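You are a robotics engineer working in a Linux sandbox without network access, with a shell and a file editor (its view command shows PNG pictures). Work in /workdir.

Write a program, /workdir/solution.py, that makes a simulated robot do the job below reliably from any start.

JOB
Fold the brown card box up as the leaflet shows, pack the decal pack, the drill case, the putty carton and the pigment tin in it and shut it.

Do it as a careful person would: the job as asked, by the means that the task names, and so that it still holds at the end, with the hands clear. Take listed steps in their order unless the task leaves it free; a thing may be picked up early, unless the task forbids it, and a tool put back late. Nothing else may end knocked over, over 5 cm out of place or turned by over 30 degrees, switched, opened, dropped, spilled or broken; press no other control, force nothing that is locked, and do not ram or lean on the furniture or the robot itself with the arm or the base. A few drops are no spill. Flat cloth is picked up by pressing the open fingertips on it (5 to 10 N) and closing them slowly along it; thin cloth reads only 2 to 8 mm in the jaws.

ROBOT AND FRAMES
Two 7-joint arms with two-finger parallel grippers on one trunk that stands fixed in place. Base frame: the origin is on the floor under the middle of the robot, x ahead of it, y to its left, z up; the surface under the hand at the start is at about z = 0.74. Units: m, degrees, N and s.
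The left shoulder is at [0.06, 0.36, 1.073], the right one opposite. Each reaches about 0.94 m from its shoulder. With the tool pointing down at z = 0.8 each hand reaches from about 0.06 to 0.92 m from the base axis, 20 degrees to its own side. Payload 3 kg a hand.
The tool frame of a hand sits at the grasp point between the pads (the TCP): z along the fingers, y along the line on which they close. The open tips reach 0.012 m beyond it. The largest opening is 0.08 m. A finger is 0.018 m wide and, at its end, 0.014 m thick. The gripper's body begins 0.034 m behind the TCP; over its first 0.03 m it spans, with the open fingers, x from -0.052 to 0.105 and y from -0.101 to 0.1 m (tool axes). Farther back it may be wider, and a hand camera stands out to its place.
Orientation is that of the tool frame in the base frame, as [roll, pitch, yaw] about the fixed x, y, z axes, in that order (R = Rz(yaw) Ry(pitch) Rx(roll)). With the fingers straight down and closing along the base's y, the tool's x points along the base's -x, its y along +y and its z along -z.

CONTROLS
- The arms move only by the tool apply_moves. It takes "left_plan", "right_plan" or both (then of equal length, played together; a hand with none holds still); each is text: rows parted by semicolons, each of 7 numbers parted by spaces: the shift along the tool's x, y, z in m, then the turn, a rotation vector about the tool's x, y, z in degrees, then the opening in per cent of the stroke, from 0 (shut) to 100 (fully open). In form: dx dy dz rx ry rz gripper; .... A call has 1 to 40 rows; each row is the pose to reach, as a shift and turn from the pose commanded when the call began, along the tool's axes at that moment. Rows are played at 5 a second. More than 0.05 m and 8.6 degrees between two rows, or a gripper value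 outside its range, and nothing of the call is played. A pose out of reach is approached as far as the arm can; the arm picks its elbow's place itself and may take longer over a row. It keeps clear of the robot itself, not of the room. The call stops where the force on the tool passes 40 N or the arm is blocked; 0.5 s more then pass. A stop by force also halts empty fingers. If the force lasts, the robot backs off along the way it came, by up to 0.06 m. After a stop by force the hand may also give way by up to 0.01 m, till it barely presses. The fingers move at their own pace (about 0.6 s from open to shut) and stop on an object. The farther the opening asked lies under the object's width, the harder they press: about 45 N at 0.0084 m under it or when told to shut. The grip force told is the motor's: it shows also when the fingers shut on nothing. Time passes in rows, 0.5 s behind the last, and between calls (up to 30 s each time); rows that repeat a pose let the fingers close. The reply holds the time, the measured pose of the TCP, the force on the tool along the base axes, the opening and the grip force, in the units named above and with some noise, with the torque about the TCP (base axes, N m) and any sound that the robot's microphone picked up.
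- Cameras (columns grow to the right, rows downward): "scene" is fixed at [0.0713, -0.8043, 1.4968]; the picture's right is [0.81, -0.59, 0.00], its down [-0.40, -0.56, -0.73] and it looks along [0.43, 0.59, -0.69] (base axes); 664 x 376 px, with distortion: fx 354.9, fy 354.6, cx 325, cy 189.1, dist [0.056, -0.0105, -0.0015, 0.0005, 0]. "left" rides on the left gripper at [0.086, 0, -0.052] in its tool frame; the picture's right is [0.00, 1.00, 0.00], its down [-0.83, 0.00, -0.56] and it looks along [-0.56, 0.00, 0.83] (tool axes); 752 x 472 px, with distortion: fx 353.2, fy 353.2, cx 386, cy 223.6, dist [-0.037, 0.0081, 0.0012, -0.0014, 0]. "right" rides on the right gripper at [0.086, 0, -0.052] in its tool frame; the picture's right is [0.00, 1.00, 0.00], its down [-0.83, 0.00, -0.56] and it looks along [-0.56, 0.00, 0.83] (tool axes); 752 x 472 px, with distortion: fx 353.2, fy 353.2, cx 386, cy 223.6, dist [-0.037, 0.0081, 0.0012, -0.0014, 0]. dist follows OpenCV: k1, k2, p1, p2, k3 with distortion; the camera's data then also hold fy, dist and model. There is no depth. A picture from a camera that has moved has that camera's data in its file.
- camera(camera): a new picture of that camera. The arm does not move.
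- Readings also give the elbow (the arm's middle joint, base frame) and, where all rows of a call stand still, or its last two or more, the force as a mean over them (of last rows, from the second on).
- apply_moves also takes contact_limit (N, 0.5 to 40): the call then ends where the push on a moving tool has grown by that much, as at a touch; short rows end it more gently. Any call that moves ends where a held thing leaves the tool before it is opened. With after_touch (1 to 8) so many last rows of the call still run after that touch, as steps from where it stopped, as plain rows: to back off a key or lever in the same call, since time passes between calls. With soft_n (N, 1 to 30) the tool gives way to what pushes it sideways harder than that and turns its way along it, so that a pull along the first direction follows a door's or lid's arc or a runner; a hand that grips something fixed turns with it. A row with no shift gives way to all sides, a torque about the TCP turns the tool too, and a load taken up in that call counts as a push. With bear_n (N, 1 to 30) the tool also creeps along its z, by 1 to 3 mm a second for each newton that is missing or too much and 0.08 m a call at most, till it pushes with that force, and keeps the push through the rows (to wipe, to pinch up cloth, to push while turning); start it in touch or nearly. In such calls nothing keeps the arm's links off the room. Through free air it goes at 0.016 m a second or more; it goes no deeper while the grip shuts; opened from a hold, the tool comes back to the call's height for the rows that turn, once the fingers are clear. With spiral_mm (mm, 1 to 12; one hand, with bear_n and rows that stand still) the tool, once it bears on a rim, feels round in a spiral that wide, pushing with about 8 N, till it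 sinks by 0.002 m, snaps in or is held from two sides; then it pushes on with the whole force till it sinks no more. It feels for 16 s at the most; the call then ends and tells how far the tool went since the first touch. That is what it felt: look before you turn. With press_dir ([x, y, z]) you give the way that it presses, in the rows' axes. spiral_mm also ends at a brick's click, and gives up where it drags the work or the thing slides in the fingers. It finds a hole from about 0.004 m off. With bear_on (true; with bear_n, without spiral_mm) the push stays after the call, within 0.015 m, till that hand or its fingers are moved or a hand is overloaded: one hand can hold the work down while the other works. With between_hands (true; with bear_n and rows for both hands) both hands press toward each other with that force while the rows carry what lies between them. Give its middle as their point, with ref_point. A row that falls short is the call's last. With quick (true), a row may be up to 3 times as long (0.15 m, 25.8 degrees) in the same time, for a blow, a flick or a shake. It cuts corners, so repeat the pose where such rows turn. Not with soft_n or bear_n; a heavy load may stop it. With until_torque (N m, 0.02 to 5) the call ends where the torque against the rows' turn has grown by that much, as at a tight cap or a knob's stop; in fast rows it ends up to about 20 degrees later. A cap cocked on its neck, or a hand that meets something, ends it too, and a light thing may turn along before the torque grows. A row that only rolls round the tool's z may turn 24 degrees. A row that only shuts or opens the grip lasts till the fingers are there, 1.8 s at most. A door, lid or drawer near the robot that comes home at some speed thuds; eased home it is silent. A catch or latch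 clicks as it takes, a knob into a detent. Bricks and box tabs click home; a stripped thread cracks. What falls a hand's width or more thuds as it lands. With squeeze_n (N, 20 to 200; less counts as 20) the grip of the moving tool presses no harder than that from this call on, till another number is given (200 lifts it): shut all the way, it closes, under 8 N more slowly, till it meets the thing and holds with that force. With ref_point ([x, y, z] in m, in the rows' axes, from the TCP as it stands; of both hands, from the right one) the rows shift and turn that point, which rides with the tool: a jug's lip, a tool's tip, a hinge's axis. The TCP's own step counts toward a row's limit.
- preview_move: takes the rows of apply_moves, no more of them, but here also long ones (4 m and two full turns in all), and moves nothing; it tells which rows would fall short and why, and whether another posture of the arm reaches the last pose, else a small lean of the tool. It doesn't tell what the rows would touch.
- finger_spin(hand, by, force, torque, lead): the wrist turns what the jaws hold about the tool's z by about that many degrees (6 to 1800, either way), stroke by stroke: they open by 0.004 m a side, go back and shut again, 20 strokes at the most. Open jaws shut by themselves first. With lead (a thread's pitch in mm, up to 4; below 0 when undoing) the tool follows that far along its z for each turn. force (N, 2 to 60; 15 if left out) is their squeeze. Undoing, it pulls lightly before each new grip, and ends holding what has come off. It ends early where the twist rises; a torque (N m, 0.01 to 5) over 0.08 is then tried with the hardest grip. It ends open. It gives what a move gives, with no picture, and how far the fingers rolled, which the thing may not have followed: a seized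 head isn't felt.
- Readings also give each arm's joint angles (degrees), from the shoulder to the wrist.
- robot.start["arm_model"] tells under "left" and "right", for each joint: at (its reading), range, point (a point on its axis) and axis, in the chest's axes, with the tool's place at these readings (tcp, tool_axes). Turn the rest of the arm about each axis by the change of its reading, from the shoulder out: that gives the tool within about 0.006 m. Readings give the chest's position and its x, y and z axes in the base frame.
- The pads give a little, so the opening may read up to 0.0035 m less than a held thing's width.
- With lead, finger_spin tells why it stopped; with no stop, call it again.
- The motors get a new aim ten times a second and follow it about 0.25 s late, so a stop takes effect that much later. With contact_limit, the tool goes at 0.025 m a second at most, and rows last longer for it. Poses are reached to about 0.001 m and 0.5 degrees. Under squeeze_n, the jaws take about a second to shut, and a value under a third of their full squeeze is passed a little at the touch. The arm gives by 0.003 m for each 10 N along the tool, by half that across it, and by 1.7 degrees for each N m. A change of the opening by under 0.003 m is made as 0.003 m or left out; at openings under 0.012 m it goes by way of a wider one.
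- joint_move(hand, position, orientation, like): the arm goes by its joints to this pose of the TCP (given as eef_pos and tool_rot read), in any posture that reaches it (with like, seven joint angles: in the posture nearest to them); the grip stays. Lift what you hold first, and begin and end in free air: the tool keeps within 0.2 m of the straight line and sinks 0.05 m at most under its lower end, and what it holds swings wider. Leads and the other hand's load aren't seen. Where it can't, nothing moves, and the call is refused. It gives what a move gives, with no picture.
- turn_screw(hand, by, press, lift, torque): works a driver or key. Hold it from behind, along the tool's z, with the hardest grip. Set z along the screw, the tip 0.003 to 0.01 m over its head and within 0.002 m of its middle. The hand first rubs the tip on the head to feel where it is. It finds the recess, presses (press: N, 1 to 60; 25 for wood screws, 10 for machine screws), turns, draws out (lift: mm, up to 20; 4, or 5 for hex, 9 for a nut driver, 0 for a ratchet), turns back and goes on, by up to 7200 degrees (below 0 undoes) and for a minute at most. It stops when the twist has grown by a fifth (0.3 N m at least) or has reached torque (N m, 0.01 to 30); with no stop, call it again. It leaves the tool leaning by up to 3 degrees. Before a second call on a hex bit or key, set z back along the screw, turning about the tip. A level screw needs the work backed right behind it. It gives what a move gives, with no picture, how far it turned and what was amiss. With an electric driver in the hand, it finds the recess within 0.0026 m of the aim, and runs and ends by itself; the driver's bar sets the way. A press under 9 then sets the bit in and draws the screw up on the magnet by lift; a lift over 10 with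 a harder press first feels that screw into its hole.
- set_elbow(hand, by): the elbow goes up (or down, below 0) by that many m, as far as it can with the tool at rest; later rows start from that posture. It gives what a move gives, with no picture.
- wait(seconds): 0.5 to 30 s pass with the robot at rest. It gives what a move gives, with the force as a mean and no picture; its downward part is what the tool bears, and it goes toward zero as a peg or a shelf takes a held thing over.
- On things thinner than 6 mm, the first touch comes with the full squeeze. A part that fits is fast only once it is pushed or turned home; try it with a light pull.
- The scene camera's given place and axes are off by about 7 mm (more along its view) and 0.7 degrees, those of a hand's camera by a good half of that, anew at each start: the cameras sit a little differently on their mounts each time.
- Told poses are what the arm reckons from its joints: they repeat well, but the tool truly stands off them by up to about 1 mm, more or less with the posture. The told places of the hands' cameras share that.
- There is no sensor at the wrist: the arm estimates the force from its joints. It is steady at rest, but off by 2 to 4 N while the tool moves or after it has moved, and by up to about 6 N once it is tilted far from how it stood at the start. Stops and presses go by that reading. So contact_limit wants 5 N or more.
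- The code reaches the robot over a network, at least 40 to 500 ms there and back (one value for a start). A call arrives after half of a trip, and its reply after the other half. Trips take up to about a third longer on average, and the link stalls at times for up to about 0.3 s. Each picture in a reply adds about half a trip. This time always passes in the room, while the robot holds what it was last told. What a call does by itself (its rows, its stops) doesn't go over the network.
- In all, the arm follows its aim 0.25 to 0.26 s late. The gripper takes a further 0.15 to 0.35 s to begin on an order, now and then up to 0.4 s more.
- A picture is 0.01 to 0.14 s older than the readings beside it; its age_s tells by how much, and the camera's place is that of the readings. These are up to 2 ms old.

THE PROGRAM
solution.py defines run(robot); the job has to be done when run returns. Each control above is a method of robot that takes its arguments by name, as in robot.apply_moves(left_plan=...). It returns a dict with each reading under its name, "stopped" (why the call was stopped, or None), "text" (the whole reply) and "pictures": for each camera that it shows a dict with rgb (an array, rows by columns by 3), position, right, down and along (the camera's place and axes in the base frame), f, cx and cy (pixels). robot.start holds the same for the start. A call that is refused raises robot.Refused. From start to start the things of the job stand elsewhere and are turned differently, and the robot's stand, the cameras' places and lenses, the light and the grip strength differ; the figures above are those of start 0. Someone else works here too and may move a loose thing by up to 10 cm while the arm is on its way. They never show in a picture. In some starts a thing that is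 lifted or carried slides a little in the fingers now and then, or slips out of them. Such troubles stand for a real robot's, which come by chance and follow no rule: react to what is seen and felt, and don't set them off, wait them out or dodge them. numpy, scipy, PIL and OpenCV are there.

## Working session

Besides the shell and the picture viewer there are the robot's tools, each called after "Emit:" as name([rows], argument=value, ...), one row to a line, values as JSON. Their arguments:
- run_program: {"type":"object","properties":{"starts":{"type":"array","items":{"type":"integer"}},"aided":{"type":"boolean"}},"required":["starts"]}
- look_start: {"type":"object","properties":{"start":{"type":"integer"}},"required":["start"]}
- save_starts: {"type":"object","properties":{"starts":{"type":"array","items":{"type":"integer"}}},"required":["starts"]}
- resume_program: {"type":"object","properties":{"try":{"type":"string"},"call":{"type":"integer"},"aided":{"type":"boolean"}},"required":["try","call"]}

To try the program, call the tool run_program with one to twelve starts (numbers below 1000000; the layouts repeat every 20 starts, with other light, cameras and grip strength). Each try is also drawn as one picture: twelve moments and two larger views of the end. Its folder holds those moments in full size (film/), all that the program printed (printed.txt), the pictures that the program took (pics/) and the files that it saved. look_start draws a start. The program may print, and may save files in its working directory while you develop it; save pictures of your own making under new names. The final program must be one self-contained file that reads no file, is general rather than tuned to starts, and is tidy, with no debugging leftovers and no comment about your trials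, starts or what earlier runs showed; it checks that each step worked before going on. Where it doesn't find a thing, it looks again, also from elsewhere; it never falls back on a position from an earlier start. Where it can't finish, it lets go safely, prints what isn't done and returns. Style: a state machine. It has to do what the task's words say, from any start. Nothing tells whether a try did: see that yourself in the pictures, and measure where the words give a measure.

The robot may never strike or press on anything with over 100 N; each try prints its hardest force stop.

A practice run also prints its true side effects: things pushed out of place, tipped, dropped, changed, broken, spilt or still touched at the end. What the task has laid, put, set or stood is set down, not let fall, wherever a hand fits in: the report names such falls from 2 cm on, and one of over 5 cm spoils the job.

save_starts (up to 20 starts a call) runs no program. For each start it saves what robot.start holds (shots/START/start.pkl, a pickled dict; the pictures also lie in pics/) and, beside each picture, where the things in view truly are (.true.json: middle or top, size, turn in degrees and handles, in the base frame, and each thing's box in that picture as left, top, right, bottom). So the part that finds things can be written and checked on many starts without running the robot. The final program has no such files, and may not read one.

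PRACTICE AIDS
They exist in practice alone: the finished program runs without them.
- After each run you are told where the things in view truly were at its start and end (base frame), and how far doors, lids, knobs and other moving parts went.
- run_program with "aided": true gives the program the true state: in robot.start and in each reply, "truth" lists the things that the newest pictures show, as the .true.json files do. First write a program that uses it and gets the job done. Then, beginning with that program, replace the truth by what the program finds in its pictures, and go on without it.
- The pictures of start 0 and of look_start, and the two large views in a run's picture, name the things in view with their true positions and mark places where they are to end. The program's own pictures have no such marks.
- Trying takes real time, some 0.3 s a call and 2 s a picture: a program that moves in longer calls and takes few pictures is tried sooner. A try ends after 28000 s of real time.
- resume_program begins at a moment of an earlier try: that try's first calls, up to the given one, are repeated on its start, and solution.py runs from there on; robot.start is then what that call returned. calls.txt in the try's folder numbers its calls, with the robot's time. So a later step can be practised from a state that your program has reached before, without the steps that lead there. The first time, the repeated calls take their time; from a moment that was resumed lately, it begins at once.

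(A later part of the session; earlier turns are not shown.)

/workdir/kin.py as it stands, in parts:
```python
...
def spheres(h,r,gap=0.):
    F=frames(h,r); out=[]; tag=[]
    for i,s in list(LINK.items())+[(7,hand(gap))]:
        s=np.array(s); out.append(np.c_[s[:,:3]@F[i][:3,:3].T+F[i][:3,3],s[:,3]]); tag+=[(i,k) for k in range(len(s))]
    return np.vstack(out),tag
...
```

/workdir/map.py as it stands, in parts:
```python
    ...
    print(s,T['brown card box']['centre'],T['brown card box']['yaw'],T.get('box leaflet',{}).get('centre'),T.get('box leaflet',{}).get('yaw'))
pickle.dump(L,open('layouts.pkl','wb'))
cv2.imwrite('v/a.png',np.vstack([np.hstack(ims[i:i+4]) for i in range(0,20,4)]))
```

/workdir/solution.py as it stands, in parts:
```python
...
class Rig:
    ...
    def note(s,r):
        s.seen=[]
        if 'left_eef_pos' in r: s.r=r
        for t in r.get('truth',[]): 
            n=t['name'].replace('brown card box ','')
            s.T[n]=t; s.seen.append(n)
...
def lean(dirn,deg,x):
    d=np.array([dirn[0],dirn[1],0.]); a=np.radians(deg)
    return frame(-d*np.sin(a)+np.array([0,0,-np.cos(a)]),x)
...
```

```bash
cd /workdir && cat runs/010_start13/printed.txt | head -20; cat runs/010_start13/calls.txt | head -12; python3 - <<'EOF'
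import pickle
d=pickle.load(open('shots/13/start.pkl','rb'))
print([k for k in d]); print(d['text'][:1500])
print({k:(v if k!='rgb' else v.shape) for k,v in d['pictures']['right'].items()})
EOF
```

```text
pad [149.4   1.2] a0.0 F[0. 0.] b-1;[138.1   1. ] a-0.1 F[15.6  4.7] b-6;[137.7   3.5] a2.3 F[14.2  0. ] b-6;[137.2   6.4] a5.7 F[14.2 -0.6] b-6;[136.8  10. ] a9.8 F[14.7 -0.7] b-6;[135.5  14.3] a14.3 F[14.7 -0.6] b-6;[133.7  20. ] a20.8 F[14.2  0.2] b-7;[130.2  27.5] a30.0 F[15.  3.] b-7; rest 9.1
1 3.5 s apply_moves
2 5.1 s apply_moves
3 5.3 s camera
4 8.9 s apply_moves
5 12.2 s apply_moves
6 13.8 s apply_moves
7 16.3 s apply_moves
8 17.6 s apply_moves
9 18.9 s apply_moves
10 20.2 s apply_moves
11 21.4 s apply_moves
12 22.9 s apply_moves
['stopped', 'text', 'time_s', 'left_eef_pos', 'left_tool_rot', 'left_ft_force', 'left_ft_torque', 'left_finger_gap', 'left_finger_force', 'left_joint angles', 'left_elbow', 'right_eef_pos', 'right_tool_rot', 'right_ft_force', 'right_ft_torque', 'right_finger_gap', 'right_finger_force', 'right_joint angles', 'right_elbow', 'chest position', 'chest axes', 'pictures', 'arm_model']
time_s: 0.0
left_eef_pos: [0.4311, 0.2971, 0.9785]
left_tool_rot: [-180.0, 0.0, 180.0]
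left_ft_force: [0.0, 0.0, 0.0]
left_ft_torque: [0.0, 0.0, 0.0]
left_finger_gap: 0.0801
left_finger_force: 0.0
left_joint angles: [5.0, -22.2, 4.8, 156.8, 2.6, 45.4, 7.7]
left_elbow: [0.0159, 0.3569, 1.3971]
right_eef_pos: [0.6417, -0.1381, 1.0562]
right_tool_rot: [-180.0, 0.0, 180.0]
right_ft_force: [0.0, 0.0, 0.0]
right_ft_torque: [0.0, 0.0, 0.0]
right_finger_gap: 0.0801
right_finger_force: 0.1
right_joint angles: [16.9, 13.6, 4.4, 103.0, -1.2, 63.4, 21.7]
right_elbow: [0.206, -0.3091, 1.361]
chest position: [-0.0001, -0.0001, 1.0731]
chest axes: [[1.0, 0.0, 0.0], [0.0, 1.0, 0.0], [0.0, 0.0, 1.0]]
{'position': array([ 0.5555, -0.1385,  1.1075]), 'right': array([7.e-04, 1.e+00, 8.e-04]), 'down': array([ 0.8261, -0.0009,  0.5636]), 'along': array([ 5.636e-01,  3.000e-04, -8.261e-01]), 'f': 353.2, 'cx': 386.0, 'cy': 223.6, 'fy': 353.2, 'dist': array([-0.037 ,  0.0081,  0.0012, -0.0014,  0.    ]), 'model': 'radial', 'age_s': 0.038, 'rgb': (472, 752, 3)}
```

```bash
mkdir -p /workdir/src && cd /workdir/src && cat > a_motion.py <<'EOF'
import cv2
import numpy as np
from scipy.spatial.transform import Rotation

HANDS = ("left", "right")
TABLE = 740.0                   # all lengths are in mm, all angles in degrees


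class Trouble(Exception):
    """A step did not work."""


def unit(v):
    v = np.asarray(v, float)
    return v / np.linalg.norm(v)


def cos(a):
    return np.cos(np.radians(a))


def sin(a):
    return np.sin(np.radians(a))


def turn(vector):
    """The rotation matrix of a rotation vector."""
    return Rotation.from_rotvec(np.asarray(vector, float), degrees=True).as_matrix()


def turn_of(matrix):
    return Rotation.from_matrix(matrix).as_rotvec(degrees=True)


def wrap(angle, period=360.0):
    return (angle + period / 2) % period - period / 2


class Way:
    """A pose of the TCP to pass, with the opening, the length of the rows to it and a pause."""

    def __init__(self, point, axes, gap=None, step=45.0, rest=0):
        self.point, self.axes, self.gap, self.step, self.rest = point, axes, gap, step, rest


class Frame:
    """A place and a heading on the table top."""

    def __init__(self, x, y, yaw):
        self.x, self.y, self.yaw = x, y, yaw
        self.origin = np.array([x, y, TABLE])
        self.axes = turn((0, 0, yaw))

    def to_base(self, points):
        return self.origin + np.asarray(points, float) @ self.axes.T

    def from_base(self, points):
        return (np.asarray(points, float) - self.origin) @ self.axes

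    def way(self, point, camera, lean=(0, 0), off=(0, 0), **how):
        """The way that brings a spot of the fingertips' plane to a point of this frame.

        camera: the side that the hand's camera is on; lean: how far the hand leans toward x and y;
        off: the spot, from the middle between the tips.
        """
        x = unit((camera[0], camera[1], 0))
        z = np.array([0, 0, -1.0])
        tilt = turn((-lean[1], lean[0], 0))
        tcp = np.asarray(point, float) + tilt @ (-off[0], -off[1], 12)
        return Way(self.to_base(tcp), self.axes @ tilt @ np.stack([x, np.cross(z, x), z], 1), **how)


class Arms:
    """Turns ways into rows and keeps track of the poses commanded."""

    def __init__(self, robot):
        self.robot = robot
        self.reading = robot.start
        self.aim = {hand: self.pose(hand) for hand in HANDS}
        self.asked = {hand: min(80.0, self.gap(hand)) for hand in HANDS}
        self.heard = ""

    def pose(self, hand):
        angles = self.reading[hand + "_tool_rot"]
        return (1000 * np.array(self.reading[hand + "_eef_pos"]),
                Rotation.from_euler("xyz", angles, degrees=True).as_matrix())

    def tip(self, hand):
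        point, axes = self.pose(hand)
        return point + 12 * axes[:, 2]

    def gap(self, hand):
        return 1000 * self.reading[hand + "_finger_gap"]

    def force(self, hand):
        return np.array(self.reading[hand + "_ft_force"])

    def rows(self, hand, ways):
        point, axes = self.aim[hand]
        gap, rows = self.asked[hand], []
        for way in ways:
            gap = gap if way.gap is None else way.gap
            swing = turn_of(axes.T @ way.axes)
            most = 23.0 if np.hypot(swing[0], swing[1]) < 0.01 else 8.3
            n = max(1, int(np.ceil(max(np.linalg.norm(way.point - point) / way.step,
                                       np.linalg.norm(swing) / most) - 1e-6)))
            rows += [(point + (way.point - point) * k / n, axes @ turn(swing * k / n), gap)
                     for k in range(1, n + 1)]
            rows += rows[-1:] * way.rest
            point, axes = way.point, way.axes
        return rows

    def plan(self, hand, rows):
        point, axes = self.aim[hand]
        return ";".join("%.5f %.5f %.5f %.3f %.3f %.3f %.1f"
                        % (*(axes.T @ (p - point) / 1000), *turn_of(axes.T @ r), gap / 0.8)
                        for p, r, gap in rows)

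    def move(self, plans, **options):
        """Plays the ways of one hand or of both; raises Trouble where they are cut short."""
        rows = {hand: self.rows(hand, ways) for hand, ways in plans.items()}
        count = max(map(len, rows.values()))
        for hand in rows:
            rows[hand] += rows[hand][-1:] * (count - len(rows[hand]))
        self.heard = ""
        for first in range(0, count, 40):
            part = {hand: rows[hand][first:first + 40] for hand in rows}
            self.reading = self.robot.apply_moves(
                **{hand + "_plan": self.plan(hand, part[hand]) for hand in part}, **options)
            self.heard += self.reading["text"]
            for hand in part:
                self.aim[hand], self.asked[hand] = part[hand][-1][:2], part[hand][-1][2]
            stop = self.reading["stopped"] or ("out of reach" in self.reading["text"] and "out of reach")
            if stop:
                self.settle(*part)
                raise Trouble("a move ended early: %s" % stop)

    def settle(self, *hands):
        """Takes the measured poses of free hands as the commanded ones."""
        for hand in hands:
            self.aim[hand] = self.pose(hand)

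    def shifted(self, hand, by, **how):
        point, axes = self.aim[hand]
        return Way(point + np.asarray(by, float), axes, **how)

    def wait(self, seconds):
        self.reading = self.robot.wait(seconds=seconds)
EOF
cat > c_fold.py <<'EOF'


OUTWARD = {"left": -1, "right": 1}      # each hand's side of the box, along the box's y
PAD = 0.6                               # height of a pad's lower edge when it takes a flat panel's edge


class Folder:
    """The hand movements that fold the card. All places are in the frame of the box."""

    def __init__(self, arms):
        self.arms = arms
        self.box = None

    def hover(self, hand, y, height=70, lean=15, x=0):
        out = OUTWARD[hand]
        return self.box.way((x, y, height), (0, out), (0, out * lean), (0, out * 9), gap=80)

    def press(self, hand, y, lean=15, x=0, depth=12):
        """The ways that set both open fingertips on the flat card and bear on it."""
        return [Way(w.point, w.axes, 80, step) for height, step in ((22, 45), (6, 8), (2, 1.4), (3 - depth, 3))
                for w in [self.hover(hand, y, height, lean, x)]]

    def let_go(self, hand, height=70):
        rise = height - self.box.from_base(self.arms.aim[hand][0])[2] + 12
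        return [self.arms.shifted(hand, (0, 0, 16), step=8), self.arms.shifted(hand, (0, 0, rise))]

    def pad(self, crease, out, camera, lean=2.5, gap=80):
        """A function that gives the way with the outer pad's lower edge at (s, z) from a crease."""
        crease, out = np.array(crease, float), np.array(out, float)
        return lambda s, z, **how: self.box.way((*(crease + s * out), z), camera, lean * out, gap / 2 * out,
                                                gap=gap, **how)

    @staticmethod
    def take_edge(at, length, overlap=12, above=70):
        return [at(length + 7, above), at(length + 7, 18), at(length + 7, 4, step=7),
                at(length + 7, PAD, step=1.2, rest=1), at(length - overlap, PAD, step=5)]

    @staticmethod
    def swing(at, length, angle, overlap=12):
        """The way of a pad that has pushed a panel up to this angle."""
        inner = length - 14
        if angle <= 90:
            squeeze = np.interp(angle, (20, 60), (overlap, 4))
            height = PAD + length * sin(angle) if angle <= 60 else np.interp(
                angle, (60, 90), (PAD + length * sin(60), inner + 1.5))
            return at(length * cos(angle) + 1.5 * sin(angle) - squeeze, height)
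        return at(inner * cos(angle) - 2.5 * sin(angle), max(7.5, 1.5 + inner * sin(angle) + 2.5 * cos(angle)))

    RISE = (3, 7, 12, 18, 25, 33, 42, 51, 60, 70, 80, 90)

    def side_wall(self, side):
        at = self.pad((side * 91.5, -40), (side, 0), (0, 1))
        return (self.take_edge(at, 53),
                [self.swing(at, 53, a) for a in self.RISE + (102, 114, 124, 131)],
                [self.swing(at, 53, a) for a in (110, 90)] + [at(22, 40), at(22, 80)])

    def ear(self, hand, side):
        """Sweeps an ear round with the inner finger and pinches it against its side wall."""
        end = OUTWARD[hand]

        def at(x, y, z, gap, **how):
            return self.box.way((side * x, end * y, z), (0, end), gap=gap, **how)

        sweep = [at(125, 118, 80, 0), at(125, 118, 20, 0)]
        sweep += [at(91.5 + 14 - 42 * sin(a), 68.3 + 9 + 42 * cos(a) + 1.5 * sin(a), 20, 0, step=12)
                  for a in (0, 15, 30, 45, 60, 75, 90)]
        sweep += [at(75, 78, 20, 46, rest=3), at(74, 40, 20, 46, step=10)]
        pinch = [at(86, 39, 20, 46, step=12), at(87, 39, 20, 15)]
        return sweep, pinch, [at(84, 39, 20, 40, rest=2), at(84, 39, 80, 40)]

    @staticmethod
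    def on_inner_wall(front, roll, reach):
        """(s, z) of a spot on the inner wall's outer face, for the angles of the front wall and the roll."""
        whole = front + roll
        return (53.2 * cos(front) + 7.3 * cos(front + roll / 2) + reach * cos(whole) + 1.5 * sin(whole),
                1.5 + 53.2 * sin(front) + 7.3 * sin(front + roll / 2) + reach * sin(whole) - 1.5 * cos(whole))

    def front_wall(self):
        at = self.pad((0, -71.5), (0, -1), (1, 0))
        rise = [at(110.5 * cos(a) - np.interp(a, (10, 55), (13, 9)), PAD + np.interp(a, (0, 55), (110.5, 103)) * sin(a))
                for a in (1.5, 3.5, 6, 9, 13, 18, 24, 31, 39, 47, 55)]
        rise += [at(35, 92, step=12), at(0, 92, step=12)]
        roll = [at(*self.on_inner_wall(93, a, 34)) for a in (25, 40, 55, 70, 85, 95)]
        return self.take_edge(at, 110.5, 13), rise, roll, [at(-25, 88, step=15), at(30, 100, step=15), at(45, 125)]

    def inner_wall(self):
        def at(s, z, lean, off, gap=42, **how):
            return self.box.way((0, -71.5 - s, z), (1, 0), (0, -lean), (0, off), gap=gap, **how)

        over = [at(60, 125, 15, 35), at(55, 80, 15, 35)]
        over += [at(*self.on_inner_wall(front, roll, 42), 15, 35, step=12) for front, roll in ((55, 50), (75, 58), (88, 68))]
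        over += [at(*self.on_inner_wall(90, roll, 33), lean, 21, step=8) for roll, lean in ((90, 15), (110, 12), (130, 6))]
        pinch = [at(-12, 30, 0, 0, step=8), at(-11, 28, 0, 0, 26, rest=2), at(-4, 22, 0, 0, 26, step=8),
                 at(-3.6, 22, 0, 0, 0, rest=5)]
        return over, pinch, [at(-3.6, 22, 0, 0, 30, rest=2), at(-3.6, 80, 0, 0, 30)]
EOF
cat > dev.py <<'EOF'


import pickle
np.set_printoptions(precision=1, suppress=True, linewidth=200)
SHORT = {'right side': 'S+', 'left side': 'S-', 'right back ear': 'eb+', 'left back ear': 'eb-', 'right front ear': 'ef+',
         'left front ear': 'ef-', 'front wall': 'F', 'wall top': 'T', 'inner wall': 'I', 'back wall': 'B', 'lid': 'L',
         'right lid wing': 'w+', 'left lid wing': 'w-', 'lid flap': 'fl'}


class Spy:
    """Wraps the robot: logs replies, keeps the truth and the pictures."""

    def __init__(s, robot):
        s.robot, s.start, s.Refused, s.T, s.seen, s.pics, s.n = robot, robot.start, robot.Refused, {}, [], [], 0
        s.state = {}
        s.note(robot.start)

    def note(s, r):
        s.seen = []
        for t in r.get('truth', []):
            n = t['name'].replace('brown card box ', ''); s.T[n] = t; s.seen.append(n)
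        if 'left_eef_pos' in r: s.state = {k: v for k, v in r.items() if k not in ('pictures', 'text', 'truth')}

    def __getattr__(s, name):
        def call(**a):
            r = getattr(s.robot, name)(**a); s.n += 1; s.note(r)
            if name == 'camera':
                p = dict(r['pictures'][a['camera']]); p.update(cam=a['camera'], state=s.state, truth=r.get('truth'), tag=str(s.n))
                s.pics.append(p)
            else:
                extra = [l[:200] for l in r['text'].split('\n') if l and not l.startswith(('time_s', 'left_', 'right_', 'chest', 'left joints', 'right joints'))
                         and 'changed by as much' not in l and 'stops so far' not in l]
                if extra: print('   >>', s.n, extra)
            return r
        return call

    def save(s): pickle.dump(s.pics, open('views.pkl', 'wb'))

    def frame(s):
        t = s.T['brown card box']; return Frame(1000 * t['centre'][0], 1000 * t['centre'][1], t['yaw'])

    def show(s, tag, arms, box, hands=HANDS):
        o = '#%d %.0fs %s' % (s.n, arms.reading['time_s'], tag)
        for h in hands:
            o += ' %s%s g%.0f F%s' % (h[0], box.from_base(arms.tip(h)).round(0).astype(int), arms.gap(h), (box.axes.T @ arms.force(h)).round(0).astype(int))
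        b = s.T['brown card box']
        print(o.replace('  ', ' ').replace('[ ', '['), ' '.join('%s=%.0f' % (SHORT[n], s.T[n]['now']) for n in SHORT if n in s.seen and abs(s.T[n]['now']) > 0.6),
              '| box', box.from_base(1000 * np.array(b['centre'])).round(0).astype(int), '%.0f' % wrap(b['yaw'] - box.yaw), b['tilt'] or '')
EOF
cd .. && cat > mk.sh <<'EOF'
#!/bin/sh
cat src/a_motion.py src/c_fold.py src/dev.py $1 > solution.py
EOF
cat > mock.py <<'EOF'
import sys,pickle,runpy,json,numpy as np,kin
from scipy.spatial.transform import Rotation as Rot
class Mock:
    class Refused(Exception): pass
    def __init__(s,start,box=None):
        d=pickle.load(open(f'shots/{start}/start.pkl','rb')); s.d=d
        s.truth=list(pickle.load(open('layouts.pkl','rb'))[start].values())
        if box:
            for t in s.truth:
                if t['name']=='brown card box': t['centre']=[box[0],box[1],.741]; t['yaw']=box[2]
        s.q={h:np.array(d[h+'_joint angles']) for h in('left','right')}
        s.p={h:(np.array(d[h+'_eef_pos']),Rot.from_euler('xyz',d[h+'_tool_rot'],degrees=True).as_matrix()) for h in s.q}
        s.g={h:.08 for h in s.q}; s.t=0; s.n=0; s.log=[]
        s.start=s.reply(); s.start['pictures']=d['pictures']
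    def reply(s):
        r=dict(stopped=None,text='',time_s=s.t,truth=s.truth)
        for h in s.q:
            r[h+'_eef_pos']=s.p[h][0]; r[h+'_tool_rot']=Rot.from_matrix(s.p[h][1]).as_euler('xyz',degrees=True)
            r[h+'_finger_gap']=s.g[h]; r[h+'_ft_force']=np.zeros(3); r[h+'_joint angles']=s.q[h]; r[h+'_finger_force']=0
        return r
    def camera(s,camera): s.t+=.3; s.n+=1; return dict(pictures={camera:s.d['pictures'][camera]},truth=s.truth,text='')
    def wait(s,seconds): s.t+=seconds+.3; s.n+=1; return s.reply()
    def apply_moves(s,**a):
        s.n+=1
        rows={h:np.array([[float(v) for v in r.split()] for r in a[h+'_plan'].split(';')]) for h in s.q if h+'_plan' in a}
        p0=dict(s.p); n=len(next(iter(rows.values()))); err=0; hh=lk=9; 
        for i in range(n):
            for h in rows:
                r=rows[h][i]; p=p0[h][0]+p0[h][1]@r[:3]; R=p0[h][1]@Rot.from_rotvec(r[3:6],degrees=True).as_matrix()
                assert np.linalg.norm(p-s.p[h][0])<.0501 and Rot.from_matrix(R.T@s.p[h][1]).magnitude()<np.radians(24)
                s.p[h]=(p,R); s.g[h]=r[6]*.0008
                s.q[h],e=kin.ik(h,p,R,s.q[h],it=20); err=max(err,e)
            A,ta=kin.spheres('left',s.q['left'],s.g['left']); B,tb=kin.spheres('right',s.q['right'],s.g['right'])
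            d=np.linalg.norm(A[:,None,:3]-B[None,:,:3],axis=2)-A[:,3,None]-B[None,:,3]
            ha=np.array([t[0]>=6 for t in ta]); hb=np.array([t[0]>=6 for t in tb]); m=ha[:,None]&hb[None]
            hh=min(hh,d[m].min()); lk=min(lk,d[~m].min())
        s.t+=n*.2+.8
        lim=min(min((s.q[h]-kin.LO).min(),(kin.HI-s.q[h]).min()) for h in rows)
        s.log.append((s.n,n,err*1000,hh*1000,lk*1000,lim))
        if err>.001 or hh<.025 or lk<.075 or lim<3: print('  MOCK call %d rows %d ik %.0f hand %.0f link %.0f limit %.0f'%s.log[-1],[(h[0],s.q[h].round(0)) for h in rows] if err>.001 or lim<3 else '')
        return s.reply()
if __name__=='__main__':
    m=Mock(int(sys.argv[1]),[float(a) for a in sys.argv[2:5]] or None)
    g=runpy.run_path('solution.py'); g['Spy'].show=lambda s,tag,*a,**k: print('#%d %.0fs %s'%(s.n,m.t,tag),end='; '); g['Spy'].save=lambda s:0
    g['run'](m); print('time',m.t)
EOF
cat > e7.py <<'EOF'
def run(robot):
    spy=Spy(robot); arms=Arms(spy); f=Folder(arms); B=f.box=spy.frame()
    def go(tag,**plans):
        arms.move(plans); spy.show(tag,arms,B)
    try:
        go('hover',left=[f.hover('left',-145,90,10)],right=[B.way((120,-20,150),(0,1),gap=80)]); arms.settle(*HANDS)
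        spy.camera(camera='scene')
        go('hold',left=f.press('left',-145,10))
        for side in (1,-1):
            take,rise,back=f.side_wall(side)
            go('take',right=take); go('25',right=rise[:5]); go('60',right=rise[5:9]); go('90',right=rise[9:12]); go('131',right=rise[12:])
            arms.wait(4); go('back',right=back)
        for side in (-1,1):
            sweep,pinch,back=f.ear('right',side)
            go('e45',right=sweep[:6]); go('e90',right=sweep[6:9]); go('e125',right=sweep[9:]); go('pinch',right=pinch)
            spy.camera(camera='scene'); arms.wait(4); spy.show('held',arms,B); go('back',right=back)
        spy.camera(camera='right')
    except Trouble as e: print(e); spy.show('trouble',arms,B); spy.camera(camera='right')
    spy.save()
EOF
./mk.sh e7.py; time python3 mock.py 13
```

```text
#1 3s hover; #3 6s hold;   MOCK call 4 rows 14 ik 0 hand 34 link 71 limit 33 
#4 10s take;   MOCK call 5 rows 5 ik 0 hand 34 link 68 limit 32 
#5 12s 25;   MOCK call 6 rows 4 ik 0 hand 39 link 66 limit 33 
#6 13s 60;   MOCK call 7 rows 3 ik 0 hand 36 link 54 limit 38 
#7 15s 90;   MOCK call 8 rows 4 ik 0 hand 15 link 47 limit 42 
#8 16s 131;   MOCK call 10 rows 4 ik 0 hand 26 link 49 limit 32 
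#10 22s back;   MOCK call 11 rows 17 ik 0 hand 23 link 5 limit 55 
#11 26s take;   MOCK call 12 rows 5 ik 0 hand 34 link 7 limit 59 
#12 28s 25;   MOCK call 13 rows 4 ik 0 hand 39 link 12 limit 63 
#13 30s 60;   MOCK call 14 rows 3 ik 0 hand 36 link 20 limit 59 
#14 31s 90;   MOCK call 15 rows 4 ik 0 hand 15 link 31 limit 54 
#15 33s 131;   MOCK call 17 rows 4 ik 0 hand 26 link 16 limit 63 
#17 39s back;   MOCK call 18 rows 11 ik 0 hand 90 link 55 limit 53 
#18 42s e45; #19 43s e90; #20 46s e125;   MOCK call 21 rows 3 ik 0 hand 105 link 74 limit 59 
#21 47s pinch; #23 51s held;   MOCK call 24 rows 5 ik 0 hand 107 link 74 limit 57 
#24 53s back; #25 56s e45; #26 58s e90; #27 60s e125; #28 62s pinch; #30 66s held; #31 68s back; time 68.39999999999998
real	0m1.517s
user	0m1.469s
sys	0m0.101s
```

```bash
cd /workdir && cat > pair.py <<'EOF'
import runpy,numpy as np,kin,sys
G=runpy.run_path('solution.py'); Frame=G['Frame']
Q0={'left':[11,7,6,112,0,61,17],'right':[5,8,2,117,0,55,8]}
def solve(h,w):
    q=np.array(Q0[h],float); p0,R0=kin.fk(h,q)
    from scipy.spatial.transform import Rotation as Rot
    v=Rot.from_matrix(R0.T@w.axes).as_rotvec()
    for t in np.linspace(0.2,1,5): q,e=kin.ik(h,p0+(w.point/1000-p0)*t,R0@Rot.from_rotvec(v*t).as_matrix(),q,it=25)
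    return q,e
def check(wl,wr,tag=''):
    ql,el=solve('left',wl); qr,er=solve('right',wr)
    A,ta=kin.spheres('left',ql,(wl.gap or 0)/1000); B,tb=kin.spheres('right',qr,(wr.gap or 0)/1000)
    d=np.linalg.norm(A[:,None,:3]-B[None,:,:3],axis=2)-A[:,3,None]-B[None,:,3]
    m=np.array([t[0]>=6 for t in ta])[:,None]&np.array([t[0]>=6 for t in tb])[None]
    o=tag+' ik %.0f %.0f'%(el*1000,er*1000)
    for nm,mm in(('hand',m),('link',~m)):
        dd=np.where(mm,d,9); i,j=np.unravel_index(dd.argmin(),d.shape); o+=' %s %.0f %s %s'%(nm,dd[i,j]*1000,ta[i],tb[j])
    print(o,ql.round(0),qr.round(0))
EOF
python3 - <<'EOF'
from pair import *
f=G['Folder'](None)
for xc,yc in((430,-150),(528,-108),(585,-200)):
  f.box=Frame(xc,yc,180)
  for side in(1,-1):
    for yr,lean in((-40,10),(-40,20),(-20,20)):
      at=f.pad((side*91.5,yr),(side,0),(0,1))
      check(f.hover('left',-145,3,lean),at(50,1),'%d %d %d %d'%(xc,side,yr,lean))
EOF
python3 - <<'EOF'
import pickle,kin,numpy as np
np.set_printoptions(precision=0,suppress=True,linewidth=200)
for s,l,r in pickle.load(open('/workdir/runs/014_start18/probe.pkl','rb')):
    A,ta=kin.spheres('left',l); B,tb=kin.spheres('right',r)
    d=np.linalg.norm(A[:,None,:3]-B[None,:,:3],axis=2)-A[:,3,None]-B[None,:,3]
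    m=np.array([t[0]>=6 for t in ta])[:,None]&np.array([t[0]>=6 for t in tb])[None]
    o=str(s)[:50]
    for nm,mm in(('hand',m),('link',~m)):
        dd=np.where(mm,d,9); i,j=np.unravel_index(dd.argmin(),d.shape); o+=' %s %.0f %s %s'%(nm,dd[i,j]*1000,ta[i],tb[j])
    print(o)
EOF
```

```text
430 1 -40 10 ik 0 0 hand 35 (7, 0) (7, 30) link 72 (7, 37) (5, 3) [ 24.  33.  17. 134.  -9.   8. -43.] [ 39.  20.  -3. 157. -37.   1. -17.]
430 1 -40 20 ik 0 0 hand 46 (7, 0) (7, 30) link 97 (7, 37) (5, 3) [ 13.  36.  29. 137.  12.  -1. -67.] [ 39.  20.  -3. 157. -37.   1. -17.]
430 1 -20 20 ik 0 0 hand 66 (7, 0) (7, 30) link 115 (7, 37) (5, 3) [ 13.  36.  29. 137.  12.  -1. -67.] [ 40.  20.  -7. 159. -38.  -1. -19.]
430 -1 -40 10 ik 0 0 hand 35 (7, 9) (7, 30) link 30 (5, 3) (4, 7) [ 24.  33.  17. 134.  -9.   8. -43.] [ 13.  34.  13. 126. -15.  24. -52.]
430 -1 -40 20 ik 0 0 hand 46 (7, 9) (7, 30) link 63 (6, 0) (4, 7) [ 13.  36.  29. 137.  12.  -1. -67.] [ 13.  34.  13. 126. -15.  24. -52.]
430 -1 -20 20 ik 0 0 hand 66 (7, 9) (7, 30) link 78 (6, 0) (4, 7) [ 13.  36.  29. 137.  12.  -1. -67.] [ 12.  33.  12. 128. -14.  23. -55.]
528 1 -40 10 ik 0 0 hand 35 (7, 0) (7, 30) link 72 (7, 37) (5, 3) [ 14.  37.  18. 123.  -7.  16. -55.] [ 27.  27.   8. 141. -26.  11. -31.]
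528 1 -40 20 ik 0 0 hand 46 (7, 0) (7, 30) link 97 (7, 37) (5, 3) [  4.  40.  27. 126.   7.   9. -72.] [ 27.  27.   8. 141. -26.  11. -31.]
528 1 -20 20 ik 0 0 hand 66 (7, 0) (7, 30) link 115 (7, 37) (5, 3) [  4.  40.  27. 126.   7.   9. -72.] [ 25.  26.   7. 143. -26.  10. -33.]
528 -1 -40 10 ik 0 0 hand 35 (7, 9) (7, 30) link 26 (5, 3) (4, 7) [ 14.  37.  18. 123.  -7.  16. -55.] [ 14.  46.  14. 102. -15.  37. -54.]
528 -1 -40 20 ik 0 0 hand 46 (7, 9) (7, 30) link 60 (6, 0) (4, 7) [  4.  40.  27. 126.   7.   9. -72.] [ 14.  46.  14. 102. -15.  37. -54.]
528 -1 -20 20 ik 0 0 hand 66 (7, 9) (7, 30) link 75 (6, 0) (4, 7) [  4.  40.  27. 126.   7.   9. -72.] [ 12.  45.  13. 104. -15.  35. -56.]
585 1 -40 10 ik 0 0 hand 35 (7, 0) (7, 30) link 72 (7, 37) (5, 3) [ 20.  49.  19. 100. -12.  28. -48.] [ 15.  27.   6. 141. -22.  10. -48.]
585 1 -40 20 ik 0 0 hand 46 (7, 0) (7, 30) link 97 (7, 37) (5, 3) [ 13.  50.  25. 105.  -3.  19. -60.] [ 15.  27.   6. 141. -22.  10. -48.]
585 1 -20 20 ik 0 0 hand 66 (7, 0) (7, 30) link 115 (7, 37) (5, 3) [ 13.  50.  25. 105.  -3.  19. -60.] [ 14.  26.   6. 143. -21.   9. -50.]
585 -1 -40 10 ik 0 0 hand 35 (7, 9) (7, 30) link 6 (5, 3) (4, 7) [ 20.  49.  19. 100. -12.  28. -48.] [  6.  48.  12.  97. -14.  39. -64.]
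585 -1 -40 20 ik 0 0 hand 46 (7, 9) (7, 30) link 41 (5, 3) (4, 7) [ 13.  50.  25. 105.  -3.  19. -60.] [  6.  48.  12.  97. -14.  39. -64.]
585 -1 -20 20 ik 0 0 hand 66 (7, 9) (7, 30) link 56 (6, 0) (4, 7) [ 13.  50.  25. 105.  -3.  19. -60.] [  5.  47.  12.  99. -13.  38. -66.]
stopped in row 24 (left hand): the force on the to hand 4 (7, 40) (7, 40) link 92 (7, 20) (4, 7)
stopped in row 11 (left hand): the force on the to hand 7 (7, 0) (7, 0) link 100 (7, 37) (5, 3)
right hand out of reach, approached as far as the  hand 2 (7, 11) (7, 9) link 54 (5, 3) (7, 29)
stopped in row 18 (right hand): the force on the t hand 2 (7, 35) (7, 9) link 40 (5, 3) (7, 19)
right hand out of reach, approached as far as the  hand -2 (7, 10) (7, 8) link 47 (7, 37) (5, 3)
right hand out of reach, approached as far as the  hand -0 (7, 1) (7, 9) link 67 (5, 3) (7, 29)
stopped in row 17 (right hand): the force on the t hand 1 (7, 10) (7, 1) link 61 (5, 3) (7, 0)
stopped in row 16 (right hand): the force on the t hand 9 (7, 0) (7, 31) link 60 (7, 20) (5, 3)
stopped in row 18 (left hand): the force on the to hand 2 (7, 1) (7, 32) link 110 (7, 10) (5, 3)
stopped in row 20 (left hand): the force on the to hand -3 (7, 20) (7, 32) link 66 (5, 3) (7, 32)
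stopped in row 16 (left hand): the force on the to hand 8 (7, 0) (7, 31) link 56 (7, 20) (5, 3)
stopped in row 23 (left hand): the force on the to hand 2 (7, 40) (7, 44) link 56 (7, 0) (5, 3)
stopped in row 18 (left hand): the force on the to hand 7 (7, 30) (7, 9) link 97 (5, 1) (7, 29)
stopped in row 12 (left hand): the force on the to hand 4 (7, 0) (7, 9) link 120 (5, 3) (7, 19)
stopped in row 10 (left hand): the force on the to hand 6 (7, 10) (7, 9) link 84 (5, 3) (7, 29)
stopped in row 22 (right hand): the force on the t hand 5 (7, 7) (7, 9) link 104 (5, 3) (7, 9)
stopped in row 23 (right hand): the force on the t hand -3 (7, 32) (7, 32) link 99 (7, 32) (5, 3)
stopped in row 23 (left hand): the force on the to hand 3 (7, 30) (7, 1) link 70 (5, 3) (7, 20)
stopped in row 21 (left hand): the force on the to hand 1 (7, 0) (7, 8) link 83 (7, 20) (5, 3)
right hand out of reach, approached as far as the  hand -1 (7, 6) (7, 9) link 44 (7, 29) (5, 3)
None hand 2 (7, 30) (7, 30) link 43 (5, 3) (7, 9)
stopped in row 18 (left hand): the force on the to hand 10 (7, 0) (7, 31) link 76 (7, 10) (5, 3)
```

```bash
cd /workdir && sed -i 's/(side \* 91.5, -40)/(side * 91.5, -25)/' src/c_fold.py && sed -i "s/-145,90,10/-145,90,15/; s/press('left',-145,10)/press('left',-145,15)/" e7.py && sed -i 's/lk<.075/lk<.045/; s/hh<.025/hh<.02/' mock.py && ./mk.sh e7.py && python3 mock.py 13
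```

```text
#1 3s hover; #3 6s hold; #4 10s take; #5 12s 25; #6 13s 60; #7 15s 90; #8 16s 131; #10 22s back;   MOCK call 11 rows 17 ik 0 hand 50 link 36 limit 56 
#11 26s take;   MOCK call 12 rows 5 ik 0 hand 55 link 38 limit 59 
#12 28s 25;   MOCK call 13 rows 4 ik 0 hand 60 link 45 limit 63 
#13 30s 60; #14 31s 90; #15 33s 131; #17 39s back; #18 42s e45; #19 43s e90; #20 46s e125; #21 47s pinch; #23 51s held; #24 53s back; #25 56s e45; #26 58s e90; #27 60s e125; #28 62s pinch; #30 66s held; #31 68s back; time 68.39999999999998
```

Emit:
run_program(starts=[13], aided=true)

```text
start 13: the program crashed; ended at 0 s after 1 calls; force stops 0; side effects: none; picture: runs/016_start13/film.png
truly, at the start (base frame, m): brown card box middle [0.528, -0.108, 0.741], turned -176.0 degrees; decal pack middle [0.511, 0.215, 0.756], turned -90.0 degrees; brown card box inside top [0.528, -0.11, 0.743], turned -176.0 degrees; drill case middle [0.451, 0.171, 0.756], turned -81.0 degrees; putty carton middle [0.58, 0.21, 0.757], turned -83.0 degrees; pigment tin middle [0.391, 0.232, 0.757], turned -86.0 degrees; supplies board middle [0.488, 0.204, 0.744], turned -86.0 degrees; brown card box left side middle [0.646, -0.099, 0.741], turned to -0.0 degrees (shut 90.0, open 0.0); box leaflet middle [0.838, -0.03, 0.873], turned -86.0 degrees; brown card box left back ear middle [0.653, -0.196, 0.741], turned to 0.0 degrees (shut 90.0, open 0.0); brown card box back wall middle [0.536, -0.206, 0.741], turned to -0.0 degrees (shut 90.0, open 0.0); brown card box left front ear middle [0.638, -0.001, 0.741], turned to -0.0 degrees (shut 90.0, open 0.0); brown card box left lid wing middle [0.65, -0.293, 0.741], turned to 0.0 degrees (shut 90.0, open 0.0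); brown card box inner wall middle [0.516, 0.049, 0.741], turned to -0.0 degrees (shut 90.0, open 0.0); brown card box front wall middle [0.52, -0.01, 0.741], turned to -0.0 degrees (shut 90.0, open 0.0); brown card box lid middle [0.543, -0.299, 0.741], turned to 0.0 degrees (shut 90.0, open 0.0)
truly, at the end (base frame, m): brown card box middle [0.528, -0.108, 0.741], turned -176.0 degrees; decal pack middle [0.511, 0.215, 0.756], turned -90.0 degrees; brown card box inside top [0.528, -0.11, 0.743], turned -176.0 degrees; drill case middle [0.451, 0.171, 0.756], turned -81.0 degrees; putty carton middle [0.58, 0.21, 0.757], turned -83.0 degrees; pigment tin middle [0.391, 0.232, 0.757], turned -86.0 degrees; supplies board middle [0.488, 0.204, 0.744], turned -86.0 degrees; brown card box left side middle [0.646, -0.099, 0.741], turned to -0.0 degrees (shut 90.0, open 0.0); box leaflet middle [0.838, -0.03, 0.873], turned -86.0 degrees; brown card box left back ear middle [0.653, -0.196, 0.741], turned to 0.0 degrees (shut 90.0, open 0.0); brown card box back wall middle [0.536, -0.206, 0.741], turned to -0.0 degrees (shut 90.0, open 0.0); brown card box left front ear middle [0.638, -0.001, 0.741], turned to -0.0 degrees (shut 90.0, open 0.0); brown card box left lid wing middle [0.65, -0.293, 0.741], turned to 0.0 degrees (shut 90.0, open 0.0); brown card box inner wall middle [0.516, 0.049, 0.741], turned to -0.0 degrees (shut 90.0, open 0.0); brown card box front wall middle [0.52, -0.01, 0.741], turned to -0.0 degrees (shut 90.0, open 0.0); brown card box lid middle [0.543, -0.299, 0.741], turned to 0.0 degrees (shut 90.0, open 0.0)
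truly, parts that move: brown card box left side turns from 90 (shut) to 0 (open) degrees: -0 at the start, -0 to -0 on the way, -0 at the end; brown card box left back ear turns from 90 (shut) to 0 (open) degrees: 0 at the start, 0 to 0 on the way, 0 at the end; brown card box back wall turns from 90 (shut) to 0 (open) degrees: -0 at the start, -0 to -0 on the way, -0 at the end; brown card box left front ear turns from 90 (shut) to 0 (open) degrees: -0 at the start, -0 to -0 on the way, -0 at the end; brown card box left lid wing turns from 90 (shut) to 0 (open) degrees: 0 at the start, 0 to 0 on the way, 0 at the end; brown card box inner wall turns from 90 (shut) to 0 (open) degrees: -0 at the start, -0 to -0 on the way, -0 at the end; brown card box front wall turns from 90 (shut) to 0 (open) degrees: -0 at the start, -0 to -0 on the way, -0 at the end; brown card box lid turns from 90 (shut) to 0 (open) degrees: 0 at the start, 0 to 0 on the way, 0 at the end
Traceback (most recent call last):
  File "solution.py", line 297, in run
    go('hover',left=[f.hover('left',-145,90,15)],right=[B.way((120,-20,150),(0,1),gap=80)]); arms.settle(*HANDS)
    ~~^^^^^^^^^^^^^^^^^^^^^^^^^^^^^^^^^^^^^^^^^^^^^^^^^^^^^^^^^^^^^^^^^^^^^^^^^^^^^^^^^^^^^
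  File "solution.py", line 295, in go
    arms.move(plans); spy.show(tag,arms,B)
    ~~~~~~~~~^^^^^^^
  File "solution.py", line 128, in move
    self.reading = self.robot.apply_moves(
                   ~~~~~~~~~~~~~~~~~~~~~~^
  File "solution.py", line 269, in call
    r = getattr(s.robot, name)(**a); s.n += 1; s.note(r)
Refused: row 1 steps farther than a row can; nothing moved
```

```bash
cd /workdir && python3 - <<'EOF'
s=open('src/a_motion.py').read()
s=s.replace("""            most = 23.0 if np.hypot(swing[0], swing[1]) < 0.01 else 8.3
            n = max(1, int(np.ceil(max(np.linalg.norm(way.point - point) / way.step,
                                       np.linalg.norm(swing) / most) - 1e-6)))
""","""            n = max(1, int(np.ceil(max(np.linalg.norm(way.point - point) / way.step,
                                       np.linalg.norm(swing) / 8.3) - 1e-6)))
""")
open('src/a_motion.py','w').write(s)
EOF
sed -i 's/np.radians(24)/np.radians(8.6)/' mock.py; ./mk.sh e7.py && python3 mock.py 13 | tail -1
```

```text
#13 30s 60; #14 31s 90; #15 33s 131; #17 39s back; #18 42s e45; #19 43s e90; #20 46s e125; #21 47s pinch; #23 52s held; #24 53s back; #25 57s e45; #26 58s e90; #27 60s e125; #28 62s pinch; #30 66s held; #31 68s back; time 68.59999999999998
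```

Emit:
run_program(starts=[13], aided=true)

```text
start 13: the program ran to its end; ended at 70 s after 32 calls; force stops 0; side effects: swap box inner is still touched; picture: runs/017_start13/film.png
truly, at the start (base frame, m): brown card box middle [0.528, -0.108, 0.741], turned -176.0 degrees; decal pack middle [0.511, 0.215, 0.756], turned -90.0 degrees; brown card box inside top [0.528, -0.11, 0.743], turned -176.0 degrees; drill case middle [0.451, 0.171, 0.756], turned -81.0 degrees; putty carton middle [0.58, 0.21, 0.757], turned -83.0 degrees; pigment tin middle [0.391, 0.232, 0.757], turned -86.0 degrees; supplies board middle [0.488, 0.204, 0.744], turned -86.0 degrees; brown card box left side middle [0.646, -0.099, 0.741], turned to -0.0 degrees (shut 90.0, open 0.0); box leaflet middle [0.838, -0.03, 0.873], turned -86.0 degrees; brown card box left back ear middle [0.653, -0.196, 0.741], turned to 0.0 degrees (shut 90.0, open 0.0); brown card box back wall middle [0.536, -0.206, 0.741], turned to -0.0 degrees (shut 90.0, open 0.0); brown card box left front ear middle [0.638, -0.001, 0.741], turned to -0.0 degrees (shut 90.0, open 0.0); brown card box left lid wing middle [0.65, -0.293, 0.741], turned to 0.0 degrees (shut 90.0, open 0.0); brown card box inner wall middle [0.516, 0.049, 0.741], turned to -0.0 degrees (shut 90.0, open 0.0); brown card box front wall middle [0.52, -0.01, 0.741], turned to -0.0 degrees (shut 90.0, open 0.0); brown card box lid middle [0.543, -0.299, 0.741], turned to 0.0 degrees (shut 90.0, open 0.0)
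truly, at the end (base frame, m): brown card box middle [0.527, -0.109, 0.742], turned -176.0 degrees; decal pack middle [0.511, 0.215, 0.756], turned -90.0 degrees; brown card box inside top [0.527, -0.11, 0.743], turned -176.0 degrees; drill case middle [0.451, 0.171, 0.756], turned -81.0 degrees; putty carton middle [0.58, 0.21, 0.757], turned -83.0 degrees; pigment tin middle [0.391, 0.232, 0.757], turned -86.0 degrees; brown card box wall top middle [0.519, 0.019, 0.741], turned to -0.8 degrees (shut 90.0, open 0.0); brown card box inner wall middle [0.517, 0.048, 0.741], turned to 0.9 degrees (shut 90.0, open 0.0); brown card box front wall middle [0.521, -0.011, 0.741], turned to -0.0 degrees (shut 90.0, open 0.0); brown card box right side middle [0.409, -0.116, 0.744], turned to 4.9 degrees (shut 90.0, open 0.0); brown card box right back ear middle [0.416, -0.214, 0.744], turned to 0.0 degrees (shut 90.0, open 0.0); brown card box left front ear middle [0.638, -0.004, 0.744], turned to -0.0 degrees (shut 90.0, open 0.0); brown card box right front ear middle [0.403, -0.019, 0.744], turned to 0.0 degrees (shut 90.0, open 0.0); brown card box back wall middle [0.533, -0.207, 0.742], turned to 0.0 degrees (shut 90.0, open 0.0); supplies board middle [0.488, 0.204, 0.744], turned -86.0 degrees; brown card box right lid wing middle [0.433, -0.31, 0.742], turned to 0.0 degrees (shut 90.0, open 0.0)
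truly, parts that move: brown card box left side turns from 90 (shut) to 0 (open) degrees: -0 at the start, -0 to 6 on the way, 6 at the end; brown card box left back ear turns from 90 (shut) to 0 (open) degrees: 0 at the start, 0 to 0 on the way, -0 at the end; brown card box back wall turns from 90 (shut) to 0 (open) degrees: -0 at the start, -1.1 to -0 on the way, 0 at the end; brown card box left front ear turns from 90 (shut) to 0 (open) degrees: -0 at the start, -0 to -0 on the way, -0 at the end; brown card box left lid wing turns from 90 (shut) to 0 (open) degrees: 0 at the start, 0 to 0 on the way, 0 at the end; brown card box inner wall turns from 90 (shut) to 0 (open) degrees: -0 at the start, -0 to 1.1 on the way, 0.9 at the end; brown card box front wall turns from 90 (shut) to 0 (open) degrees: -0 at the start, -0.9 to -0 on the way, -0 at the end; brown card box lid turns from 90 (shut) to 0 (open) degrees: 0 at the start, 0 to 0 on the way, -0 at the end
 0 
#3 6s hold l[ 0 -136  5] g80 F[10 -4 30] r[121 -20 150] g80 F[-3 0 -1]  | box [0 0 2] 0 
#4 10s take l[-4 -136  5] g80 F[0 -1 26] r[98 -24  2] g80 F[10 3 4]  | box [-7  0  2] 1 
#5 11s 25 l[-4 -136  5] g80 F[-1 -1 25] r[94 -24 24] g80 F[8 3 0] S+=21 F=-1 I=1 B=-1 | box [-7 -1  4] 1 1
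#6 13s 60 l[-4 -136  5] g80 F[1 -1 26] r[76 -25 48] g80 F[-3 1 0] S+=5 I=1 | box [-7  0  2] 1 
#7 14s 90 l[-4 -136  5] g80 F[1 -1 26] r[50 -25 43] g80 F[-3 -2 0] S+=5 I=1 | box [-7  0  2] 1 
#8 16s 131 l[-4 -136  5] g80 F[1 -1 26] r[25 -25 32] g80 F[-3 -2 1] S+=5 I=1 | box [-7  0  2] 1 
#10 22s back l[-4 -136  5] g80 F[0 0 26] r[73 -25 82] g80 F[-2 1 0] S+=5 I=1 | box [-7  0  2] 1 
#11 27s take l[ 0 -135  5] g80 F[9 -2 28] r[-101 -20  6] g80 F[-21  7 -1] S+=5 S-=4 I=1 | box [3 1 2] -1 
#12 28s 25 l[ 0 -135  5] g80 F[8 -1 26] r[-89 -26 24] g80 F[-2 0 0] S+=5 S-=6 T=-1 I=1 | box [3 1 2] -1 
#13 30s 60 l[ 0 -135  5] g80 F[9 -1 28] r[-75 -26 49] g80 F[-3 1 1] S+=5 S-=6 T=-1 I=1 | box [3 1 2] -1 
#14 31s 90 l[ 0 -135  5] g80 F[8 -1 27] r[-49 -25 43] g80 F[-3 0 1] S+=5 S-=6 T=-1 I=1 | box [2 1 2] -1 
#15 32s 131 l[ 0 -135  5] g80 F[8 -1 28] r[-25 -25 31] g80 F[-4 -1 0] S+=5 S-=6 T=-1 I=1 | box [2 1 2] -1 
#17 39s back l[ 0 -135  5] g80 F[8 -1 28] r[-73 -25 81] g80 F[-3 1 0] S+=5 S-=6 T=-1 I=1 | box [2 1 2] -1 
#18 42s e45 l[ 0 -135  5] g80 F[7 0 26] r[-75 109 20] g0 F[-4 1 -1] S-=6 T=-1 I=1 | box [2 1 2] 0 
#19 44s e90 l[ 0 -135  5] g80 F[8 0 28] r[-62 79 20] g0 F[-1 -1 1] S-=6 T=-1 I=1 | box [2 1 2] 0 
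#20 46s e125 l[ 0 -135  5] g80 F[7 0 27] r[-73 40 20] g46 F[-2 0 1] S-=6 T=-1 I=1 | box [2 1 2] 0 
#21 48s pinch l[ 0 -135  5] g80 F[7 -1 27] r[-86 39 20] g15 F[-1 0 1] S-=6 T=-1 I=1 | box [2 1 2] 0 
#23 52s held l[ 0 -135  5] g80 F[7 0 27] r[-86 39 20] g15 F[-2 0 1] S-=6 T=-1 I=1 | box [1 1 2] 0 
#24 54s back l[ 0 -135  5] g80 F[7 -1 27] r[-83 40 80] g40 F[-3 -1 1] S-=6 T=-1 I=1 | box [1 1 2] 0 
#25 57s e45 l[-1 -135  5] g80 F[7 0 27] r[77 108 19] g0 F[-2 1 0] S+=5 T=-1 I=1 | box [1 1 2] 0 
#26 59s e90 l[-1 -135  5] g80 F[7 1 26] r[64 78 19] g0 F[-2 1 1] S+=5 T=-1 I=1 | box [1 1 2] 0 
#27 61s e125 l[-1 -135  5] g80 F[7 1 27] r[75 39 20] g46 F[-2 0 -1] S+=5 T=-1 I=1 | box [1 1 2] 0 
#28 63s pinch l[-1 -135  5] g80 F[7 0 27] r[88 39 20] g15 F[-3 1 -1] S+=5 T=-1 I=1 | box [1 1 2] 0 
#30 68s held l[-1 -135  5] g80 F[6 0 27] r[88 39 20] g15 F[-3 1 -1] S+=5 T=-1 I=1 | box [1 1 2] 0 
#31 70s back l[-1 -135  5] g80 F[7 0 28] r[85 39 80] g40 F[-3 2 1] S+=5 S-=6 T=-1 I=1 | box [1 1 2] 0
```

```bash
cd /workdir && python3 - <<'EOF'
s=open('src/c_fold.py').read()
a=s.index("    def pad(self"); b=s.index("    def ear(self")
s=s[:a]+'''    def pad(self, crease, out, camera):
        """A function that gives the way with the outer pad's lower edge at (s, z) from a crease."""
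        crease, out = np.array(crease, float), np.array(out, float)
        return lambda s, z, **how: self.box.way((*(crease + s * out), z), camera, 2.2 * out, 40 * out, gap=80, **how)

    def meet_edge(self, hand, at, length, above=70, spring=5.0):
        """Pushes the pad against a flat panel's edge and corrects the box's place by where it meets it."""
        ways = [at(length + 7, above), at(length + 7, 16), at(length + 7, 3, step=7), at(length + 7, PAD, step=1.2),
                at(length - 11, PAD, step=6)]
        for _ in range(3):
            self.arms.move({hand: ways})
            out = unit(at(1, 0).point - at(0, 0).point)
            shift = (self.arms.pose(hand)[0] - at(length, PAD).point) @ out
            held_back = (self.arms.pose(hand)[0] - self.arms.aim[hand][0]) @ out
            self.box = Frame(*(self.box.origin + shift * out)[:2], self.box.yaw)
            self.note('edge shift %.1f back %.1f' % (shift, held_back))
            if held_back > spring - 1.5:
                return
            ways = [at(length - 9, PAD, step=5)]
        raise Trouble("the pad met no edge")

    @staticmethod
    def loosen(at, length, squeeze=7.5, angles=(3, 7, 12, 18, 24, 29)):
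        """Lifts a panel by friction till it keeps a bend, lets it go and sets the pad under its edge."""
        top = length * sin(angles[-1])
        return ([at(length * cos(a) - squeeze, PAD + length * sin(a)) for a in angles]
                + [at(length + 5, top), at(length + 5, 4, step=12), at(length + 4, 1.2, step=1.5),
                   at(length - squeeze, 1.2, step=6)])

    @staticmethod
    def swing(at, length, angle, squeeze=7.5):
        """The way of a pad that has pushed a panel up to this angle."""
        inner = length - 14
        if angle <= 90:
            height = max(1.2, min(length * sin(angle) - 5, inner + 1.5))
            return at(length * cos(angle) + 1.5 * sin(angle) - np.interp(angle, (25, 60), (squeeze, 3)), height)
        return at(inner * cos(angle) - 1.5 * sin(angle), max(7.5, 1.5 + inner * sin(angle) + 2.5 * cos(angle)))

    RISE = (11, 17, 24, 32, 41, 50, 60, 70, 80, 90)

    def side_wall(self, side):
        at = self.pad((side * 91.5, -25), (side, 0), (0, 1))
        self.meet_edge("right", at, 53)
        ways = self.loosen(at, 53)
        self.go('loosen', right=ways[:6])
        self.go('retake', right=ways[6:])
        self.go('50', right=[self.swing(at, 53, a) for a in self.RISE[:6]])
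        self.go('131', right=[self.swing(at, 53, a) for a in self.RISE[6:] + (102, 114, 124, 131)])
        self.arms.wait(4)
        self.go('back', right=[self.swing(at, 53, a) for a in (110, 90)] + [at(22, 40), at(22, 80)])

    def go(self, tag, **plans):
        self.arms.move(plans)
        self.note(tag)

    def note(self, tag):
        self.arms.robot.show(tag, self.arms, self.box)

'''+s[b:]
s=s.replace("PAD = 0.6    ","PAD = -0.6   ")
open('src/c_fold.py','w').write(s)
EOF
cat > e7.py <<'EOF'
def run(robot):
    spy=Spy(robot); arms=Arms(spy); f=Folder(arms); B=f.box=spy.frame(); go=f.go
    try:
        go('hover',left=[f.hover('left',-145,90,15)],right=[B.way((120,-20,150),(0,1),gap=80)]); arms.settle(*HANDS)
        spy.camera(camera='scene')
        go('hold',left=f.press('left',-145,15))
        for side in (1,-1): f.side_wall(side)
        if spy.T['left side']['now']<50: raise Trouble('wall')
        for side in (-1,1):
            sweep,pinch,back=f.ear('right',side)
            go('e45',right=sweep[:6]); go('e90',right=sweep[6:9]); go('e125',right=sweep[9:]); go('pinch',right=pinch)
            spy.camera(camera='scene'); arms.wait(4); f.note('held'); go('back',right=back)
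        spy.camera(camera='right')
    except Trouble as e: print(e); f.note('trouble'); spy.camera(camera='right')
    spy.save()
EOF
./mk.sh e7.py
```

```text
(no output)
```

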